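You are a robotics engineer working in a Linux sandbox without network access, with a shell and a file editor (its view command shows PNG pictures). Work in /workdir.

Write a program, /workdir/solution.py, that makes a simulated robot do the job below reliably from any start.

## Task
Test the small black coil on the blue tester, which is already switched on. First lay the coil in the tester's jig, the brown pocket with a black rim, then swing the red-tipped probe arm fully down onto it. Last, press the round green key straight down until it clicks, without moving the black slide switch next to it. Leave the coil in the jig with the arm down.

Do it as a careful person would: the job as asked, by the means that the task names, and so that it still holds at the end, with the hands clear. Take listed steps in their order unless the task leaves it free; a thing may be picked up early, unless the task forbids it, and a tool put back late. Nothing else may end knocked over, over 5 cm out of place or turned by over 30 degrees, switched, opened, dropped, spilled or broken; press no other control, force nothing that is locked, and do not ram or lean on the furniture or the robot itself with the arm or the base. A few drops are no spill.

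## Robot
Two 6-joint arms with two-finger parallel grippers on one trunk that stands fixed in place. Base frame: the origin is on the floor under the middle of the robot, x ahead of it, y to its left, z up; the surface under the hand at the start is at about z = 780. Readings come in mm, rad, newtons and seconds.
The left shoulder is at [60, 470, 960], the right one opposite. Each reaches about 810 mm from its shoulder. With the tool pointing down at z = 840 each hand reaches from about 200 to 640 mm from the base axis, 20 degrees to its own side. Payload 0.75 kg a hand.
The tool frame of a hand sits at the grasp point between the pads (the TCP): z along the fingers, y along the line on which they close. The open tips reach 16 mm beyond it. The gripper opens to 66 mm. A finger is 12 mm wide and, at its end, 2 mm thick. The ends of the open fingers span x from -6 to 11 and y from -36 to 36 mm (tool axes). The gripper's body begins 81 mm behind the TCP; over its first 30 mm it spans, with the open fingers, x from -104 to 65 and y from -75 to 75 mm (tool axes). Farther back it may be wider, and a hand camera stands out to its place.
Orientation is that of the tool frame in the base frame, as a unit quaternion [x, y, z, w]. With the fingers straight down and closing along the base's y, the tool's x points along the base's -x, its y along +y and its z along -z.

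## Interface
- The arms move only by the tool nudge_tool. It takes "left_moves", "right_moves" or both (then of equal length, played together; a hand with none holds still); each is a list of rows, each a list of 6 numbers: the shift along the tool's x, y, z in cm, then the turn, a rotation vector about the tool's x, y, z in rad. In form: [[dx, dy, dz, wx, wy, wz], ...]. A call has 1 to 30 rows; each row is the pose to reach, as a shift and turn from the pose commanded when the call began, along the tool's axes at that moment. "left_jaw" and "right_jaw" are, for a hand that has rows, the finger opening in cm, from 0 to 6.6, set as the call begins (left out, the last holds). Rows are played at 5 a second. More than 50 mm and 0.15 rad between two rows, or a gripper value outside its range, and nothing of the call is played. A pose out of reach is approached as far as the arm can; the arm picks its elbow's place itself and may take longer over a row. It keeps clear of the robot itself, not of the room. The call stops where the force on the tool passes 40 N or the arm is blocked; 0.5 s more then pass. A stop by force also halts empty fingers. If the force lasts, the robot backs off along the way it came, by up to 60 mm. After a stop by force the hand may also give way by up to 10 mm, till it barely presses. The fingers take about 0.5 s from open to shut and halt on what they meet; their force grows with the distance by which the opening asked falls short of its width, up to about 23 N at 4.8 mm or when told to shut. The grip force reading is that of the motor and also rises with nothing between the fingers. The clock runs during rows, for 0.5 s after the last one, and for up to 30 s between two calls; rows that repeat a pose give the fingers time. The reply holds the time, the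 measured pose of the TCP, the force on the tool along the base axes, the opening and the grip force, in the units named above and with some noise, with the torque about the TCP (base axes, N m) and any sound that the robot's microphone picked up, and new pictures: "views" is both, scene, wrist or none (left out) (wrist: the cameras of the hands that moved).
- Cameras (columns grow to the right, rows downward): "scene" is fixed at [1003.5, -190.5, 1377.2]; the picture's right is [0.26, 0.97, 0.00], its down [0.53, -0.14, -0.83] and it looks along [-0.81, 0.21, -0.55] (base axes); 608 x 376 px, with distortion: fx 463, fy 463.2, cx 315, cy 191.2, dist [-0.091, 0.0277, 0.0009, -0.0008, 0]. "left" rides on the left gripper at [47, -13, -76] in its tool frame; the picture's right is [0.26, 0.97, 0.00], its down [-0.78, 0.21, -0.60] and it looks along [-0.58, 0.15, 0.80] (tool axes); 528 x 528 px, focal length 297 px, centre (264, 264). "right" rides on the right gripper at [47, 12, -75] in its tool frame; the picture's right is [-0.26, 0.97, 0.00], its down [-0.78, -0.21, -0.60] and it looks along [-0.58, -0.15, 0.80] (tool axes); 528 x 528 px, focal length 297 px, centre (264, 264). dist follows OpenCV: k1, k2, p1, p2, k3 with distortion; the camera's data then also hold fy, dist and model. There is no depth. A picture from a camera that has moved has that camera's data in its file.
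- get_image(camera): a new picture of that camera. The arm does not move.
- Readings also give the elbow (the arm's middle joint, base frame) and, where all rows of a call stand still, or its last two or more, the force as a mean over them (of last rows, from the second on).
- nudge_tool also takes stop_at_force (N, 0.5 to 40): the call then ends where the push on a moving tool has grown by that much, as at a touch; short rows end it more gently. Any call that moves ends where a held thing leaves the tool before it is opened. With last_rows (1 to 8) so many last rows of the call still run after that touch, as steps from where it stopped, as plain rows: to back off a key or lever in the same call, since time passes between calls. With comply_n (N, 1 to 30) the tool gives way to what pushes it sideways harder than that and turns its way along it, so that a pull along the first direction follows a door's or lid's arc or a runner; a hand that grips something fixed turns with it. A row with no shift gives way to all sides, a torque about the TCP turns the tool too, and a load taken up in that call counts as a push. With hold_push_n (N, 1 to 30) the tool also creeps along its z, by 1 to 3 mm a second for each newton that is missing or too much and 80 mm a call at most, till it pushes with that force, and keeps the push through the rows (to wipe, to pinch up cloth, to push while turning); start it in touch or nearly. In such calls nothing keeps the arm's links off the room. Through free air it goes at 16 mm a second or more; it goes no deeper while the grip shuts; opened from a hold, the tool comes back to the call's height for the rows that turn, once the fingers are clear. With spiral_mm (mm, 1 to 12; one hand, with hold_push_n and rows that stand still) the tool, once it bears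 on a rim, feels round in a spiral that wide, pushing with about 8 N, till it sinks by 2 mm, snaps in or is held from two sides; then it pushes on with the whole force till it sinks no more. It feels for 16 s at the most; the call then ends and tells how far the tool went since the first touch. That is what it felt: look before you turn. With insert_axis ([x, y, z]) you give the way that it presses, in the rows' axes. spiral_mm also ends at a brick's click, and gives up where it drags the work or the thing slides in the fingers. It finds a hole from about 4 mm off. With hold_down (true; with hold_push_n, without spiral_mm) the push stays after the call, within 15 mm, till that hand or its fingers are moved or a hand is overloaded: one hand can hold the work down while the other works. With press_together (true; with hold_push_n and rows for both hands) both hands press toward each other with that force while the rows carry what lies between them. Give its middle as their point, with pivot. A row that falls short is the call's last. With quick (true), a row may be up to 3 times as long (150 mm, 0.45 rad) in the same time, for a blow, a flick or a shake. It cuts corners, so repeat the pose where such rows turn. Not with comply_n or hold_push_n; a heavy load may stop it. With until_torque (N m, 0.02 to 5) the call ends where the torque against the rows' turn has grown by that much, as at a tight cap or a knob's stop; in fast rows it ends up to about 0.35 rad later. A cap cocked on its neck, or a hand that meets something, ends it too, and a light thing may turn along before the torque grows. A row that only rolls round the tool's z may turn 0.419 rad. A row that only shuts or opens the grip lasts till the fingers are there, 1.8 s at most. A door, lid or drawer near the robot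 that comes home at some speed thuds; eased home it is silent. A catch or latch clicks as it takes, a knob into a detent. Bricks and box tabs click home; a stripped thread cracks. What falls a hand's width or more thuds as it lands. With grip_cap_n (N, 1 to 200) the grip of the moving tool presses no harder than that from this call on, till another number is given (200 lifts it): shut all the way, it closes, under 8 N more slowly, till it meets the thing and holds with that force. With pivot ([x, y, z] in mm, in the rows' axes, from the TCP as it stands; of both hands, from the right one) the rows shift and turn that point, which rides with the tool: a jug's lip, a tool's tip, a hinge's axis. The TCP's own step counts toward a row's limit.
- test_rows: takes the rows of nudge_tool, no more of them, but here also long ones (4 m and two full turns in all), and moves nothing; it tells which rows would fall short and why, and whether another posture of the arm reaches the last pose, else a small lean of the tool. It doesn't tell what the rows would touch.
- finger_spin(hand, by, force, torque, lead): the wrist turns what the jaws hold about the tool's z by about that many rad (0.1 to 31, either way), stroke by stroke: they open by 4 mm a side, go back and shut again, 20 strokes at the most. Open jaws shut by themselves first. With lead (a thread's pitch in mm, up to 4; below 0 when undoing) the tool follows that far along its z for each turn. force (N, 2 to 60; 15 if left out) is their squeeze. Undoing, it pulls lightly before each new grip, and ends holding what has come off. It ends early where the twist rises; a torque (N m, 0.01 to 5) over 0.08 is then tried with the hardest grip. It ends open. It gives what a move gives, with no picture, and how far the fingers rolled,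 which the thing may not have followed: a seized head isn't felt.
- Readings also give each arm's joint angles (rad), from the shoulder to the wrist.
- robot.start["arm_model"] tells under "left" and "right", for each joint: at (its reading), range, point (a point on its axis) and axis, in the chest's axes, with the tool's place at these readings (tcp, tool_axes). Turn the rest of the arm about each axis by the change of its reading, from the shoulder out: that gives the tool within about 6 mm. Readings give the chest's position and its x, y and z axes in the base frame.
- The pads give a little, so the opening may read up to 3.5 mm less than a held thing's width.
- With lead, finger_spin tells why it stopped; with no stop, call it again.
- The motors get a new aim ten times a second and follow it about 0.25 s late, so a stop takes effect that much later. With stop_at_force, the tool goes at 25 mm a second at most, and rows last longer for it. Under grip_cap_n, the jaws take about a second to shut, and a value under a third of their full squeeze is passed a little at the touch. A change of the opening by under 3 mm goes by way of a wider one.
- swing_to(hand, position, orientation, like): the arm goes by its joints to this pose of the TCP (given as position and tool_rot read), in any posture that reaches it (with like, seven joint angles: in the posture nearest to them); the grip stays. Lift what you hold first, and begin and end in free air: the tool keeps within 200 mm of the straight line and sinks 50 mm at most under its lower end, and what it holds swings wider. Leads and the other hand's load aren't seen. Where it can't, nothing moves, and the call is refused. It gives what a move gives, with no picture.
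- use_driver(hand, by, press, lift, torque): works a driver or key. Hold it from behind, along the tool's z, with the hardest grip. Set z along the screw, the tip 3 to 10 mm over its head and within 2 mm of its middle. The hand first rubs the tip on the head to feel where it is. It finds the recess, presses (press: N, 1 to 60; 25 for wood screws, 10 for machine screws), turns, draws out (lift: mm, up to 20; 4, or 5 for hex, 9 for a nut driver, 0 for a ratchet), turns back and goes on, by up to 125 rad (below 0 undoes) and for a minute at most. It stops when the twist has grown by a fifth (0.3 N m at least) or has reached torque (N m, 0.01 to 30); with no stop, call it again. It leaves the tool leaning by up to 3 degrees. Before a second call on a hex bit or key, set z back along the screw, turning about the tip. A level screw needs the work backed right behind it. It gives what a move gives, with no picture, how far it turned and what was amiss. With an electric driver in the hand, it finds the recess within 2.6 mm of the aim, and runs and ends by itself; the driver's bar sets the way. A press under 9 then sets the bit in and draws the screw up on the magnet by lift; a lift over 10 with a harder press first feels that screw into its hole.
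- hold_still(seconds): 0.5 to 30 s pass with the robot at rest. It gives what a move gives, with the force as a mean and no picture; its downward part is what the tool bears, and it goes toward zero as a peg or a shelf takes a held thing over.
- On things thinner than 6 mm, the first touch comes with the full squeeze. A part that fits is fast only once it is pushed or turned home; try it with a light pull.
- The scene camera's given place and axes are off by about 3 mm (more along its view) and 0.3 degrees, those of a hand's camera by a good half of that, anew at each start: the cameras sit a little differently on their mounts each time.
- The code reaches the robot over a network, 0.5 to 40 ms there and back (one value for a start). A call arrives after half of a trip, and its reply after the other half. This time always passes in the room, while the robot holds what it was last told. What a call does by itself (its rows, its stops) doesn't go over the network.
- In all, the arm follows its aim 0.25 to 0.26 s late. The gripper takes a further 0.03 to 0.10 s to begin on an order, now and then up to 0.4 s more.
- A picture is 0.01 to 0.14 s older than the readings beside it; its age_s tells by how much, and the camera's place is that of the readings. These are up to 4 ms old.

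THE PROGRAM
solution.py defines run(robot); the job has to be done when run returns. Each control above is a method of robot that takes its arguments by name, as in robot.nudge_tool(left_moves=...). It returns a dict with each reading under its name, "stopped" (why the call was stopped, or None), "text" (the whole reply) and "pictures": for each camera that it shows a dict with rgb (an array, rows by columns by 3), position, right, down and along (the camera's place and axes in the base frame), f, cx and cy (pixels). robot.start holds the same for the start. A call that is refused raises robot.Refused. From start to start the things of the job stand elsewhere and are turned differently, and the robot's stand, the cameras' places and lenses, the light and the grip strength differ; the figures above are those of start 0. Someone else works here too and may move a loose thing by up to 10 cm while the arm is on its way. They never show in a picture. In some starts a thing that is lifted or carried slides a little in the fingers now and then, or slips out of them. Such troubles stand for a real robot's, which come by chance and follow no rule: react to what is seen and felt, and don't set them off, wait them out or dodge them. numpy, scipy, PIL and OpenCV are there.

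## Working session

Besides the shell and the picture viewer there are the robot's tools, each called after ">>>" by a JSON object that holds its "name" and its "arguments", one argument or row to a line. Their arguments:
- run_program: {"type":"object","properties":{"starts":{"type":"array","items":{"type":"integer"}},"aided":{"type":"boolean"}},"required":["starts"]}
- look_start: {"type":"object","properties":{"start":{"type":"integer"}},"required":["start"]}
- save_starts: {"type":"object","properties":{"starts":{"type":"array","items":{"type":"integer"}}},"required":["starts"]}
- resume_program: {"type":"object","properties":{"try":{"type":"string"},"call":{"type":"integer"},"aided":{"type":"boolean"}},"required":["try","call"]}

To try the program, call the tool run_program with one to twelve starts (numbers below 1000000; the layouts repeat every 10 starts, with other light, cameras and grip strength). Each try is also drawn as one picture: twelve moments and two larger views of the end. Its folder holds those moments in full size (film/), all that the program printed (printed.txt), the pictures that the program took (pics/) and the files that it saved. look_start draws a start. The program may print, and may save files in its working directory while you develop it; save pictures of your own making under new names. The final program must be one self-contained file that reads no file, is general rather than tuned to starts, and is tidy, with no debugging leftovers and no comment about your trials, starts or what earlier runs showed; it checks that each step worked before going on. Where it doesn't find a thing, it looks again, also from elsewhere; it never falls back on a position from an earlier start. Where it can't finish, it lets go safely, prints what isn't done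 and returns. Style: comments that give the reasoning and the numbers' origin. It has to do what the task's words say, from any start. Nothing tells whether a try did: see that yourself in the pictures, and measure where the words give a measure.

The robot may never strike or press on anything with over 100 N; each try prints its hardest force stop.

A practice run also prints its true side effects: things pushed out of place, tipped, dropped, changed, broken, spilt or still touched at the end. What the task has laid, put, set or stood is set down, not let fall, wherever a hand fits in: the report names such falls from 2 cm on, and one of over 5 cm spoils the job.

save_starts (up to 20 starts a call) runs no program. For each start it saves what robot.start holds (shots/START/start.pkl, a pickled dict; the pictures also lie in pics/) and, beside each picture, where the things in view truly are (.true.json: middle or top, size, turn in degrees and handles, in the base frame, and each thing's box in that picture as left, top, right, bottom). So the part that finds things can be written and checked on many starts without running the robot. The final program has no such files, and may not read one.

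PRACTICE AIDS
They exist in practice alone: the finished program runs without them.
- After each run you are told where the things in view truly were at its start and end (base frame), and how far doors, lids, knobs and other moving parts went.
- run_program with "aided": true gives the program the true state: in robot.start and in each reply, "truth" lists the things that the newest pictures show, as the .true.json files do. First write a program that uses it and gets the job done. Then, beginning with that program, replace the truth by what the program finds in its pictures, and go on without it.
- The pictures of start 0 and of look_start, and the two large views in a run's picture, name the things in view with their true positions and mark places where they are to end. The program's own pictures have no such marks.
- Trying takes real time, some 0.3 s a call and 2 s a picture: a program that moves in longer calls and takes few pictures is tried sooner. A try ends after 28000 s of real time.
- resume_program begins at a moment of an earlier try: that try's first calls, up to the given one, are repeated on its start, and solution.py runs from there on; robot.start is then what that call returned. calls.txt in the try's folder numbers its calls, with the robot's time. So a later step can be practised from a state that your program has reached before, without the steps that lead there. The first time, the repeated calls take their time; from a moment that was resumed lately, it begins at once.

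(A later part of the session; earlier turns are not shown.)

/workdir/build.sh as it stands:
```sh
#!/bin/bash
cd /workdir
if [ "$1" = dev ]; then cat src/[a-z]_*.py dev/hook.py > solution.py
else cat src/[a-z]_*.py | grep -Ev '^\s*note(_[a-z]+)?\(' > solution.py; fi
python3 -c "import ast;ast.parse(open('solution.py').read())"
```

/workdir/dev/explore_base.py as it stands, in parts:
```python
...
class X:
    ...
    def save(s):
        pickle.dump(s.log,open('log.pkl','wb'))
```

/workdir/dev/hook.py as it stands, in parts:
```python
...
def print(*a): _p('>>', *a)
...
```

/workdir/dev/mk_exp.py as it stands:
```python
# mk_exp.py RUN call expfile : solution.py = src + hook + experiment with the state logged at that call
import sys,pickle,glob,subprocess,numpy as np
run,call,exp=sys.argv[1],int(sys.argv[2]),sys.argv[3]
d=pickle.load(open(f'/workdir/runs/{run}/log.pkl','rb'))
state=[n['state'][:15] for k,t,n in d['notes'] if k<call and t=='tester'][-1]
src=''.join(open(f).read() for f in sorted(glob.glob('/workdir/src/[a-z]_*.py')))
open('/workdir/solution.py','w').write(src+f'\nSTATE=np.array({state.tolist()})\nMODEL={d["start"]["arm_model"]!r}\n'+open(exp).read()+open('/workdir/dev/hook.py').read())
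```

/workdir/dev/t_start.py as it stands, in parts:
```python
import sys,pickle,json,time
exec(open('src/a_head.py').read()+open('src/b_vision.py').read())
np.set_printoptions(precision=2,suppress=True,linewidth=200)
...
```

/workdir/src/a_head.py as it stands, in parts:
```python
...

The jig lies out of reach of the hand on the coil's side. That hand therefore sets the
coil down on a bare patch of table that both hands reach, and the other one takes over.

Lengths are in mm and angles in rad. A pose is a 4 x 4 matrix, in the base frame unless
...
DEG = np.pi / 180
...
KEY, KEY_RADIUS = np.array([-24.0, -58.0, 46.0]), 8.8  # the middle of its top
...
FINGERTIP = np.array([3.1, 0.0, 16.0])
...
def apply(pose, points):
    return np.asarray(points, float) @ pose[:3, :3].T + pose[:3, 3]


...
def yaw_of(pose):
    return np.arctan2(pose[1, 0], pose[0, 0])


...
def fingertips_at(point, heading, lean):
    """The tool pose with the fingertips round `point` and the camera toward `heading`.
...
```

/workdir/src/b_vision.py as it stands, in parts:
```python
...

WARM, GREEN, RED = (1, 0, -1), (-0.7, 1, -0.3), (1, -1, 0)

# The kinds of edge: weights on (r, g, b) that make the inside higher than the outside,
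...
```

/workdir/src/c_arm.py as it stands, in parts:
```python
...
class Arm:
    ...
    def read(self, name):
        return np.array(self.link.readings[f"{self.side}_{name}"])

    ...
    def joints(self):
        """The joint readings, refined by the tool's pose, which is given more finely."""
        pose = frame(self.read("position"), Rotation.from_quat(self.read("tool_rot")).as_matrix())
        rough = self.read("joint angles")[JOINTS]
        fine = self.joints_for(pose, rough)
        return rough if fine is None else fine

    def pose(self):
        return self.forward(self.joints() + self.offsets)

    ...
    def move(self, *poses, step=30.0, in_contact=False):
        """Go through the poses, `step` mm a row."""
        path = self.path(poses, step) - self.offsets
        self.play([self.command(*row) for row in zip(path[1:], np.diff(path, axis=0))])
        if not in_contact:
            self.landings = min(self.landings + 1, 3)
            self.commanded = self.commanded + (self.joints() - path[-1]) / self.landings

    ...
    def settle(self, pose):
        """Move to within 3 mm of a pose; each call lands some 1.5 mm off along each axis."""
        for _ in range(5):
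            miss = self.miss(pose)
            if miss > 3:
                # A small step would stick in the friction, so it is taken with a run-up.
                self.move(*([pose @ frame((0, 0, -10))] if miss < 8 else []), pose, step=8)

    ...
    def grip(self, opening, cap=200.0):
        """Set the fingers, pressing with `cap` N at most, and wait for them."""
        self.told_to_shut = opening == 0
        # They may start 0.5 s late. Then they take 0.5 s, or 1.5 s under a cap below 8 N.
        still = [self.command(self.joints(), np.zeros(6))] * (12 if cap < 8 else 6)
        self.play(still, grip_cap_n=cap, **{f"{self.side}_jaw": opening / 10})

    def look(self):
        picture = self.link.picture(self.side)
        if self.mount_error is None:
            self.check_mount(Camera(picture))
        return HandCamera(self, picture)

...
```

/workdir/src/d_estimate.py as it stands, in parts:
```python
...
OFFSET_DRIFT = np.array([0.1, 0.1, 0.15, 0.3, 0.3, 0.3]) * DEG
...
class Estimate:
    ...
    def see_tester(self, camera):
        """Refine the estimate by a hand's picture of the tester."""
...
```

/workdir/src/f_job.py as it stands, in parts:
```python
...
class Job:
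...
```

>>> {"name": "resume_program", "arguments": {
  "try": "022_start85",
  "call": 79
}}

```text
start 85: the program ran to its end; ended at 113 s after 4 calls; force stops 1, the hardest at 40 N; side effects: tester key is still touched; picture: runs/024_start85/film.png
truly, at the start (base frame, mm): pulser coil middle [432.0, -64.0, 790.0], turned -121.0 degrees; tester jig top [407.0, 115.0, 822.0], turned -90.0 degrees; probe arm middle [476.0, 115.0, 910.0], turned to 105.0 degrees (shut 0.0, open 105.0); test key middle [397.0, 12.0, 824.0], slid to -0.0 (shut 0.0, open 4.0); tester switch middle [400.0, 55.0, 825.0], slid to 16.0 (shut 0.0, open 16.0); far-side dust flap middle [514.0, -87.0, 834.0], turned to -6.1 degrees (shut 90.0, open 0.0); label-side dust flap middle [505.0, -38.0, 834.0], turned to -11.5 degrees (shut 90.0, open 0.0); lid tuck middle [541.0, -20.0, 873.0], turned to 15.3 degrees (shut 90.0, open 0.0); lid tuck middle [555.0, -106.0, 871.0], turned to 15.3 degrees (shut 90.0, open 0.0); label-side dust flap middle [516.0, -134.0, 834.0], turned to -11.9 degrees (shut 90.0, open 0.0); carton lid middle [545.0, -107.0, 845.0], turned to -24.4 degrees (shut 90.0, open 0.0); carton lid middle [536.0, -19.0, 847.0], turned to -14.3 degrees (shut 90.0, open 0.0); far-side dust flap middle [515.0, 9.0, 834.0], turned to -14.8 degrees (shut 90.0, open 0.0); open carton middle [515.0, -110.0, 802.0], turned -84.0 degrees; coil tester middle [421.0, 70.0, 818.0], turned -90.0 degrees; open carton middle [510.0, -15.0, 802.0], turned -99.0 degrees
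truly, at the end (base frame, mm): pulser coil middle [406.0, 115.0, 832.0], turned -89.0 degrees; tester jig top [406.0, 116.0, 822.0], turned -89.0 degrees; probe arm middle [398.0, 116.0, 850.0], turned to -0.0 degrees (shut 0.0, open 105.0); test key middle [397.0, 13.0, 820.0], slid to 3.6 (shut 0.0, open 4.0); tester switch middle [399.0, 56.0, 825.0], slid to 16.0 (shut 0.0, open 16.0); coil tester middle [420.0, 71.0, 818.0], turned -89.0 degrees; far-side dust flap middle [515.0, 9.0, 834.0], turned to -14.8 degrees (shut 90.0, open 0.0); label-side dust flap middle [505.0, -38.0, 834.0], turned to -11.5 degrees (shut 90.0, open 0.0); open carton middle [510.0, -15.0, 802.0], turned -99.0 degrees; carton lid middle [536.0, -19.0, 847.0], turned to -14.3 degrees (shut 90.0, open 0.0); lid tuck middle [541.0, -20.0, 873.0], turned to 15.3 degrees (shut 90.0, open 0.0); far-side dust flap middle [514.0, -87.0, 834.0], turned to -6.1 degrees (shut 90.0, open 0.0); open carton middle [515.0, -110.0, 802.0], turned -84.0 degrees; carton lid middle [545.0, -107.0, 845.0], turned to -24.4 degrees (shut 90.0, open 0.0); lid tuck middle [555.0, -106.0, 871.0], turned to 15.3 degrees (shut 90.0, open 0.0); far-side dust flap middle [611.0, 19.0, 834.0], turned to -16.0 degrees (shut 90.0, open 0.0)
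truly, parts that move: probe arm turns from 0 (shut) to 105 (open) degrees: 105 at the start, -0.2 to 105 on the way, -0 at the end; test key slides from 0 (shut) to 4 (open) mm: -0 at the start, -0 to 4 on the way, 3.6 at the end; tester switch slides from 0 (shut) to 16 (open) mm: 16 at the start, 16 to 16 on the way, 16 at the end; far-side dust flap turns from 90 (shut) to 0 (open) degrees: -6.1 at the start, -6.1 to -6.1 on the way, -6.1 at the end; label-side dust flap turns from 90 (shut) to 0 (open) degrees: -11.5 at the start, -11.5 to -11.5 on the way, -11.5 at the end; lid tuck turns from 90 (shut) to 0 (open) degrees: 15.3 at the start, 15.3 to 15.3 on the way, 15.3 at the end; lid tuck turns from 90 (shut) to 0 (open) degrees: 15.3 at the start, 15.3 to 15.3 on the way, 15.3 at the end; label-side dust flap turns from 90 (shut) to 0 (open) degrees: -11.9 at the start, -11.9 to -11.9 on the way, -11.9 at the end
{'t': 109.8, 'left_position': [392.4, 11.1, 840.7], 'left_ft_force': [-2.7, 2.5, 11.0], 'left_torque': [0.3, 0.23, 0.14], 'left_gripper_width': 0.0, 'left_grasp_force': 26.1, 'heard': 'click', 'stopped': None}
{'t': 110.4, 'left_position': [392.8, 10.7, 840.9], 'left_ft_force': [1.5, -2.0, 1.1], 'left_torque': [0.03, 0.1, 0.03], 'left_gripper_width': 0.2, 'left_grasp_force': 0.5, 'heard': None, 'stopped': 'stopped (left hand): the force on the tool passed its limit at 40 N (the readings are from after the stop); the commanded pose is now the measured one'}
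{'t': 111.5, 'left_position': [392.8, 10.7, 841.0], 'left_ft_force': [1.1, -2.4, 1.0], 'left_torque': [-0.1, 0.01, 0.0], 'left_gripper_width': 0.2, 'left_grasp_force': 0.6, 'heard': None, 'stopped': None}
{'t': 112.5, 'left_position': [392.8, 10.7, 841.1], 'left_ft_force': [1.2, -2.9, 1.1], 'left_torque': [-0.08, -0.01, 0.02], 'left_gripper_width': 0.2, 'left_grasp_force': 0.1, 'heard': None, 'stopped': None}
```

```bash
cd /workdir && ./build.sh; ls -d runs/02[4]*; ls runs/024_start85/pics | tail -4; python3 - <<'EOF'
import glob,re
# force at the end of each key stroke in the logged tries with the present stroke
for p in sorted(glob.glob('/workdir/runs/01[6]*/log.txt')+glob.glob('/workdir/runs/02*/log.txt')):
    L=open(p).read().split('\n')
    for i,l in enumerate(L):
        if 'click' in l and '!!' in l: print(p.split('/')[-2], l.strip()[:60], '|', L[i+1].strip()[-75:])
EOF
```

```text
runs/024_start85
101_left.json
101_left.png
016_start0 [112] !! None ['heard: click'] | =144.7 left to [458.  11. 821.] miss [1.5 0.5 5.6] F [-1.7  2.2  9.7] w 0.0
016_start1 [91] !! None ['heard: click'] | 130.7 right to [398. -37. 821.] miss [0.4 0.8 6.2] F [ 2.8  8.3 15.7] w 0.0
016_start2 [108] !! None ['heard: click'] | 9.8 left to [400.  10. 821.] miss [ 0.5 -0.7  6.2] F [ 0.1 -1.  10.2] w 0.0
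016_start3 [139] !! None ['heard: click'] | =180.6 left to [445.  62. 821.] miss [1.  0.7 5.5] F [-4.   4.2 10.4] w 0.0
016_start4 [107] !! None ['heard: click'] | 1.4 left to [409.  62. 821.] miss [ 0.8 -0.   6. ] F [-3.6  3.2 12.7] w 0.0
016_start9 [115] !! None ['heard: click'] | 160.0 right to [404. -38. 821.] miss [1.6 0.3 6.1] F [ 1.   4.9 14.3] w 0.0
021_start70 [123] !! None ['heard: click'] | 1.3 left to [456.  12. 821.] miss [ 1.6 -0.9  6.1] F [ 3.8 -7.9 10.9] w 0.0
023_start85 [83] !! None ['heard: click'] | 2.8 left to [401.  11. 821.] miss [ 0.3 -0.6  6. ] F [-0.1 -3.  12. ] w 0.0
```

```bash
cd /workdir && cat dev/exp_key.py | head -40; cat > dev/exp_key2.py <<'EOF'

def run(robot):
    robot.start.setdefault('arm_model', MODEL)
    job = Job(robot); E = job.estimate; E.state[:] = STATE; arm = job.arms[0]; job.arm = arm
    def over(height, lean=20 * DEG, dx=0, dy=0):
        point = apply(E.tester, KEY + (4 + dx, dy, 2 + 5 * np.sin(lean) + height))
        return fingertips_at(point, yaw_of(E.tester), lean)
    arm.move(over(15)); arm.move(over(25)); arm.settle(over(15))
    rng = np.random.default_rng(0)
    for name, jaw, depth in VARIANTS:
        out = []
        for k in range(6):
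            dx, dy = rng.uniform(-1.5, 1.5, 2)
            arm.move(over(15)); arm.grip(jaw); job.link.heard = ''
            stage = 'stroke'
            try:
                arm.settle(over(5, dx=dx, dy=dy))
                arm.move(over(-depth, dx=dx, dy=dy), step=1, in_contact=True)
                f = arm.read('ft_force')[2]; z = apply(arm.pose(), FINGERTIP)[2]; stage = 'dwell'
                r = job.link.call('hold_still', seconds=3)
                out.append(f"{job.link.heard.count('click')}c F{f:.0f} z{z:.1f}" + (' STOP dwell' if r['stopped'] else ''))
                if r['stopped']: arm.commanded = arm.joints(); arm.landings = 0
            except Setback as e:
                out.append('STOP ' + stage)
        builtins.print(name, jaw, depth, arm.read('grasp_force'), ' | '.join(out))
    arm.move(over(25))
VARIANTS = [('A', 0, 9), ('B', 1.0, 9), ('C', 0, 6), ('D', 1.0, 6), ('E', 0, 13), ('F', 1.0, 13)]
EOF
python3 dev/mk_exp.py 023_start85 82 dev/exp_key2.py
```

```text
def run(robot):
    robot.start.setdefault("arm_model", MODEL)
    job = Job(robot); est = job.estimate
    est.state[:] = STATE; est.tester_known = True
    est.cov = np.diag([*OFFSET_DRIFT, *OFFSET_DRIFT, 1, 1, .01]) ** 2 * 4
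    arm = min(job.arms, key=lambda a: a.pose()[2, 3]); job.arm = arm
    def over(height, lean, dx=0):
        t = est.tester
        return fingertips_at(apply(t, KEY + height * UP + (dx, 0, 0)), yaw_of(t), lean)
    res = []
    for lean, dx, jaw in [(20, 4, 0), (20, 4, 0), (20, 4, 0), (20, 0, 0), (20, 0, 0), (30, 4, 0), (30, 4, 0), (12, 4, 0), (12, 4, 0), (0, 0, 4), (0, 0, 4), (0, 0, 0), (0, 0, 0)]:
        l = lean * DEG
        try:
            arm.grip(40); arm.move(over(30, l, dx)); arm.move(over(18, l, dx)); est.see_tester(arm.look()); arm.grip(jaw)
            job.link.heard = ""
            arm.settle(over(7, l, dx)); tr = []
            for depth in range(-3, 16, 2):
                clicked = "click" in job.link.heard
                arm.move(over(-depth, l, dx), step=1, in_contact=True)
                tr.append((depth, round(apply(arm.pose(), FINGERTIP)[2] - 826, 1), job.link.heard.count("click")))
                if clicked: break
            arm.move(over(20, l, dx), step=6)
            builtins.print(lean, dx, jaw, job.link.heard.count("click"), [(a, float(b), c) for a, b, c in tr])
        except Setback as e:
            builtins.print(lean, dx, jaw, str(e)[:90]); arm.move(over(20, l, dx), step=6)
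```

>>> {"name": "resume_program", "arguments": {
  "try": "023_start85",
  "call": 82
}}

```text
start 85: the program ran to its end; ended at 561 s after 225 calls; force stops 0; side effects: none; picture: runs/025_start85/film.png
truly, at the start (base frame, mm): pulser coil middle [432.0, -64.0, 790.0], turned -121.0 degrees; tester jig top [407.0, 115.0, 822.0], turned -90.0 degrees; probe arm middle [476.0, 115.0, 910.0], turned to 105.0 degrees (shut 0.0, open 105.0); test key middle [397.0, 12.0, 824.0], slid to -0.0 (shut 0.0, open 4.0); tester switch middle [400.0, 55.0, 825.0], slid to 16.0 (shut 0.0, open 16.0); far-side dust flap middle [514.0, -87.0, 834.0], turned to -6.1 degrees (shut 90.0, open 0.0); label-side dust flap middle [505.0, -38.0, 834.0], turned to -11.5 degrees (shut 90.0, open 0.0); lid tuck middle [541.0, -20.0, 873.0], turned to 15.3 degrees (shut 90.0, open 0.0); lid tuck middle [555.0, -106.0, 871.0], turned to 15.3 degrees (shut 90.0, open 0.0); label-side dust flap middle [516.0, -134.0, 834.0], turned to -11.9 degrees (shut 90.0, open 0.0); carton lid middle [545.0, -107.0, 845.0], turned to -24.4 degrees (shut 90.0, open 0.0); carton lid middle [536.0, -19.0, 847.0], turned to -14.3 degrees (shut 90.0, open 0.0); far-side dust flap middle [515.0, 9.0, 834.0], turned to -14.8 degrees (shut 90.0, open 0.0); open carton middle [515.0, -110.0, 802.0], turned -84.0 degrees; coil tester middle [421.0, 70.0, 818.0], turned -90.0 degrees; open carton middle [510.0, -15.0, 802.0], turned -99.0 degrees
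truly, at the end (base frame, mm): pulser coil middle [408.0, 113.0, 832.0], turned -89.0 degrees; tester jig top [407.0, 114.0, 822.0], turned -90.0 degrees; probe arm middle [400.0, 114.0, 850.0], turned to -0.0 degrees (shut 0.0, open 105.0); test key middle [398.0, 11.0, 824.0], slid to -0.0 (shut 0.0, open 4.0); tester switch middle [400.0, 54.0, 825.0], slid to 16.0 (shut 0.0, open 16.0); coil tester middle [421.0, 70.0, 818.0], turned -90.0 degrees; far-side dust flap middle [515.0, 9.0, 834.0], turned to -14.8 degrees (shut 90.0, open 0.0); label-side dust flap middle [505.0, -38.0, 834.0], turned to -11.5 degrees (shut 90.0, open 0.0); open carton middle [510.0, -15.0, 802.0], turned -99.0 degrees; carton lid middle [536.0, -19.0, 847.0], turned to -14.3 degrees (shut 90.0, open 0.0); lid tuck middle [541.0, -20.0, 873.0], turned to 15.3 degrees (shut 90.0, open 0.0); far-side dust flap middle [514.0, -87.0, 834.0], turned to -6.1 degrees (shut 90.0, open 0.0); open carton middle [515.0, -110.0, 802.0], turned -84.0 degrees; carton lid middle [545.0, -107.0, 845.0], turned to -24.4 degrees (shut 90.0, open 0.0); lid tuck middle [555.0, -106.0, 871.0], turned to 15.3 degrees (shut 90.0, open 0.0); far-side dust flap middle [611.0, 19.0, 834.0], turned to -16.0 degrees (shut 90.0, open 0.0)
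truly, parts that move: probe arm turns from 0 (shut) to 105 (open) degrees: 105 at the start, -0.2 to 105 on the way, -0 at the end; test key slides from 0 (shut) to 4 (open) mm: -0 at the start, -0 to 4 on the way, -0 at the end; tester switch slides from 0 (shut) to 16 (open) mm: 16 at the start, 16 to 16 on the way, 16 at the end; far-side dust flap turns from 90 (shut) to 0 (open) degrees: -6.1 at the start, -6.1 to -6.1 on the way, -6.1 at the end; label-side dust flap turns from 90 (shut) to 0 (open) degrees: -11.5 at the start, -11.5 to -11.5 on the way, -11.5 at the end; lid tuck turns from 90 (shut) to 0 (open) degrees: 15.3 at the start, 15.3 to 15.3 on the way, 15.3 at the end; lid tuck turns from 90 (shut) to 0 (open) degrees: 15.3 at the start, 15.3 to 15.3 on the way, 15.3 at the end; label-side dust flap turns from 90 (shut) to 0 (open) degrees: -11.9 at the start, -11.9 to -11.9 on the way, -11.9 at the end
A 0 9 25.9 1c F14 z826.6 | 1c F9 z826.5 | 1c F12 z826.4 | 1c F7 z826.4 | 1c F12 z826.3 | 1c F10 z826.3
B 1.0 9 26.2 1c F9 z826.5 | 1c F12 z826.4 | 1c F12 z826.3 | 1c F11 z826.3 | 1c F12 z826.4 | 1c F16 z826.0
C 0 6 25.6 1c F8 z827.0 | 1c F9 z826.5 | 1c F6 z826.7 | 1c F10 z826.5 | 1c F6 z827.6 | 1c F6 z826.8
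D 1.0 6 25.6 1c F11 z826.4 | 1c F7 z826.6 | 1c F9 z826.7 | 0c F4 z828.6 | 1c F8 z826.9 | 1c F8 z827.4
E 0 13 25.8 1c F12 z826.3 | 1c F18 z826.1 | 1c F17 z826.2 | 1c F15 z826.2 | 2c F15 z826.3 | 1c F13 z826.1
F 1.0 13 26.1 1c F11 z826.7 | 1c F11 z826.4 | 1c F15 z826.2 | 1c F13 z826.3 | 1c F13 z826.4 | 1c F14 z826.2
```

```bash
cd /workdir && ./build.sh
```

```text
(no output)
```

```bash
cd /workdir && python3 - <<'EOF'
import numpy as np, cv2, glob
from PIL import Image
a=np.array(Image.open('runs/024_start85/pics/101_left.png').convert('RGB'))
t=[cv2.resize(a[130:310,190:370],(450,450),interpolation=cv2.INTER_CUBIC)]
f=np.array(Image.open('runs/022_start85/film/10_110s.png').convert('RGB')); print(f.shape)
t.append(cv2.resize(f,(int(450*f.shape[1]/f.shape[0]),450)))
Image.fromarray(np.hstack(t)).save('dev/m.png')
EOF
```

```text
(400, 640, 3)
```

View /workdir/dev/m.png

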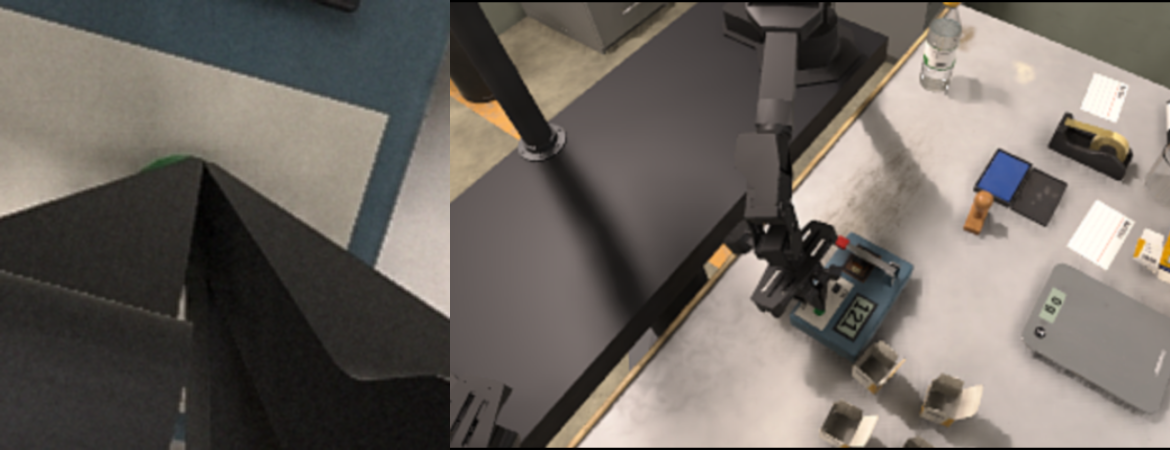

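```bash
cd /workdir && cat > dev/exp_key3.py <<'EOF'

def run(robot):
    robot.start.setdefault('arm_model', MODEL)
    job = Job(robot); E = job.estimate; E.state[:] = STATE; arm = job.arms[0]; job.arm = arm
    E.tester_known = True; E.cov = np.diag([*OFFSET_DRIFT, *OFFSET_DRIFT, 1, 1, .01]) ** 2 * 4
    def over(height, lean=20 * DEG, dx=0, dy=0):
        point = apply(E.tester, KEY + (4 + dx, dy, 2 + 5 * np.sin(lean) + height))
        return fingertips_at(point, yaw_of(E.tester), lean)
    arm.move(over(15)); arm.move(over(25))
    rng = np.random.default_rng(1)
    for jaw, depth, lean in VARIANTS:
        out = []; l = lean * DEG
        arm.grip(40); arm.move(over(25, l)); arm.settle(over(15, l)); E.see_tester(arm.look()); arm.grip(jaw)
        for k in range(14):
            dx, dy = rng.uniform(-2, 2, 2)
            arm.move(over(15, l)); job.link.heard = ''
            stage = 'stroke'
            try:
                arm.move(over(5, l, dx, dy), step=8)
                arm.move(over(-depth, l, dx, dy), step=1, in_contact=True)
                f = arm.read('ft_force')[2]; stage = 'dwell'
                r = job.link.call('hold_still', seconds=4)
                out.append(f"{job.link.heard.count('click')}c{f:.0f}" + (' STOP ' + r['stopped'][50:75] if r['stopped'] else ''))
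                if r['stopped']: arm.commanded = arm.joints(); arm.landings = 0; arm.move(over(15, l)); arm.grip(jaw)
            except Setback as e:
                out.append('STOP stroke ' + str(e)[85:115]); arm.move(over(15, l)); arm.grip(jaw)
        arm.move(over(15, l))
        builtins.print(jaw, depth, lean, arm.read('grasp_force'), ' '.join(out))
    arm.move(over(25))
VARIANTS = [(0, 9, 20), (3, 9, 20), (0, 7, 20), (0, 9, 30), (0, 12, 0), (3, 12, 0)]
EOF
python3 dev/mk_exp.py 023_start85 82 dev/exp_key3.py
```

```text
(no output)
```

>>> {"name": "resume_program", "arguments": {
  "try": "022_start85",
  "call": 78
}}

```text
start 85: the program ran to its end; ended at 1035 s after 411 calls; force stops 4, the hardest at 40 N; side effects: none; picture: runs/026_start85/film.png
truly, at the start (base frame, mm): pulser coil middle [432.0, -64.0, 790.0], turned -121.0 degrees; tester jig top [407.0, 115.0, 822.0], turned -90.0 degrees; probe arm middle [476.0, 115.0, 910.0], turned to 105.0 degrees (shut 0.0, open 105.0); test key middle [397.0, 12.0, 824.0], slid to -0.0 (shut 0.0, open 4.0); tester switch middle [400.0, 55.0, 825.0], slid to 16.0 (shut 0.0, open 16.0); far-side dust flap middle [514.0, -87.0, 834.0], turned to -6.1 degrees (shut 90.0, open 0.0); label-side dust flap middle [505.0, -38.0, 834.0], turned to -11.5 degrees (shut 90.0, open 0.0); lid tuck middle [541.0, -20.0, 873.0], turned to 15.3 degrees (shut 90.0, open 0.0); lid tuck middle [555.0, -106.0, 871.0], turned to 15.3 degrees (shut 90.0, open 0.0); label-side dust flap middle [516.0, -134.0, 834.0], turned to -11.9 degrees (shut 90.0, open 0.0); carton lid middle [545.0, -107.0, 845.0], turned to -24.4 degrees (shut 90.0, open 0.0); carton lid middle [536.0, -19.0, 847.0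], turned to -14.3 degrees (shut 90.0, open 0.0); far-side dust flap middle [515.0, 9.0, 834.0], turned to -14.8 degrees (shut 90.0, open 0.0); open carton middle [515.0, -110.0, 802.0], turned -84.0 degrees; coil tester middle [421.0, 70.0, 818.0], turned -90.0 degrees; open carton middle [510.0, -15.0, 802.0], turned -99.0 degrees
truly, at the end (base frame, mm): pulser coil middle [407.0, 116.0, 832.0], turned -89.0 degrees; tester jig top [407.0, 116.0, 822.0], turned -89.0 degrees; probe arm middle [399.0, 116.0, 850.0], turned to -0.0 degrees (shut 0.0, open 105.0); test key middle [398.0, 13.0, 824.0], slid to -0.0 (shut 0.0, open 4.0); tester switch middle [400.0, 56.0, 825.0], slid to 16.0 (shut 0.0, open 16.0); coil tester middle [421.0, 72.0, 818.0], turned -89.0 degrees; far-side dust flap middle [515.0, 9.0, 834.0], turned to -14.8 degrees (shut 90.0, open 0.0); label-side dust flap middle [505.0, -38.0, 834.0], turned to -11.5 degrees (shut 90.0, open 0.0); open carton middle [510.0, -15.0, 802.0], turned -99.0 degrees; carton lid middle [536.0, -19.0, 847.0], turned to -14.3 degrees (shut 90.0, open 0.0); lid tuck middle [541.0, -20.0, 873.0], turned to 15.3 degrees (shut 90.0, open 0.0); far-side dust flap middle [514.0, -87.0, 834.0], turned to -6.1 degrees (shut 90.0, open 0.0); open carton middle [515.0, -110.0, 802.0], turned -84.0 degrees; carton lid middle [545.0, -107.0, 845.0], turned to -24.4 degrees (shut 90.0, open 0.0); lid tuck middle [555.0, -106.0, 871.0], turned to 15.3 degrees (shut 90.0, open 0.0); far-side dust flap middle [611.0, 19.0, 834.0], turned to -16.0 degrees (shut 90.0, open 0.0)
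truly, parts that move: probe arm turns from 0 (shut) to 105 (open) degrees: 105 at the start, -0.2 to 105 on the way, -0 at the end; test key slides from 0 (shut) to 4 (open) mm: -0 at the start, -0 to 4 on the way, -0 at the end; tester switch slides from 0 (shut) to 16 (open) mm: 16 at the start, 16 to 16 on the way, 16 at the end; far-side dust flap turns from 90 (shut) to 0 (open) degrees: -6.1 at the start, -6.1 to -6.1 on the way, -6.1 at the end; label-side dust flap turns from 90 (shut) to 0 (open) degrees: -11.5 at the start, -11.5 to -11.5 on the way, -11.5 at the end; lid tuck turns from 90 (shut) to 0 (open) degrees: 15.3 at the start, 15.3 to 15.3 on the way, 15.3 at the end; lid tuck turns from 90 (shut) to 0 (open) degrees: 15.3 at the start, 15.3 to 15.3 on the way, 15.3 at the end; label-side dust flap turns from 90 (shut) to 0 (open) degrees: -11.9 at the start, -11.9 to -11.9 on the way, -11.9 at the end
0 9 20 26.2 1c10 1c13 2c8 2c7 1c12 1c7 1c9 1c6 2c4 1c8 2c8 1c11 1c11 1c9
3 9 20 0.1 2c6 1c7 1c10 1c4 1c6 3c8 1c7 1c12 1c7 1c9 0c5 1c6 1c6 2c7
0 7 20 25.6 1c12 1c8 1c7 2c5 2c6 1c7 0c7 0c4 1c6 1c6 1c7 1c7 1c7 1c5
0 9 30 25.6 2c10 2c6 1c9 1c8 1c6 2c5 3c7 1c9 1c7 1c9 1c9 1c7 1c5 1c8
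0 12 0 0.0 STOP stroke  its limit at 40 N (the readin 1c2 1c11 4c7 1c17 1c5 STOP stroke  its limit at 40 N (the readin 1c10 1c13 1c14 1c13 2c15 STOP stroke  its limit at 40 N (the readin 2c15
3 12 0 0.0 1c18 1c17 1c14 1c15 2c5 1c6 1c16 1c15 1c16 1c16 4c15 1c15 STOP stroke  its limit at 40 N (the readin 1c6
```

```bash
cd /workdir && ./build.sh
```

```text
(no output)
```

```bash
cd /workdir && python3 - <<'EOF'
def sub(path, old, new):
    s = open(path).read()
    assert s.count(old) == 1, (path, old, s.count(old))
    open(path, 'w').write(s.replace(old, new))
sub('src/b_vision.py', "WARM, GREEN, RED = (1, 0, -1), (-0.7, 1, -0.3), (1, -1, 0)\n", "WARM, GREEN = (1, 0, -1), (-0.7, 1, -0.3)\n")
sub('src/a_head.py', """The jig lies out of reach of the hand on the coil's side. That hand therefore sets the
coil down on a bare patch of table that both hands reach, and the other one takes over.
""", """Where the hand at the jig cannot take the coil as it stands, the coil is first set down
on a bare patch of table and turned to suit it, by whichever hand has the more room.
""")
EOF
./build.sh && diff old/final_v2.py solution.py; cp solution.py old/final_v3.py; md5sum solution.py
```

```text
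8,9c8,9
< The jig lies out of reach of the hand on the coil's side. That hand therefore sets the
< coil down on a bare patch of table that both hands reach, and the other one takes over.
---
> Where the hand at the jig cannot take the coil as it stands, the coil is first set down
> on a bare patch of table and turned to suit it, by whichever hand has the more room.
208c208
< WARM, GREEN, RED = (1, 0, -1), (-0.7, 1, -0.3), (1, -1, 0)
---
> WARM, GREEN = (1, 0, -1), (-0.7, 1, -0.3)
87a71b81ca3d4306ed80a26a42ee3589  solution.py
```

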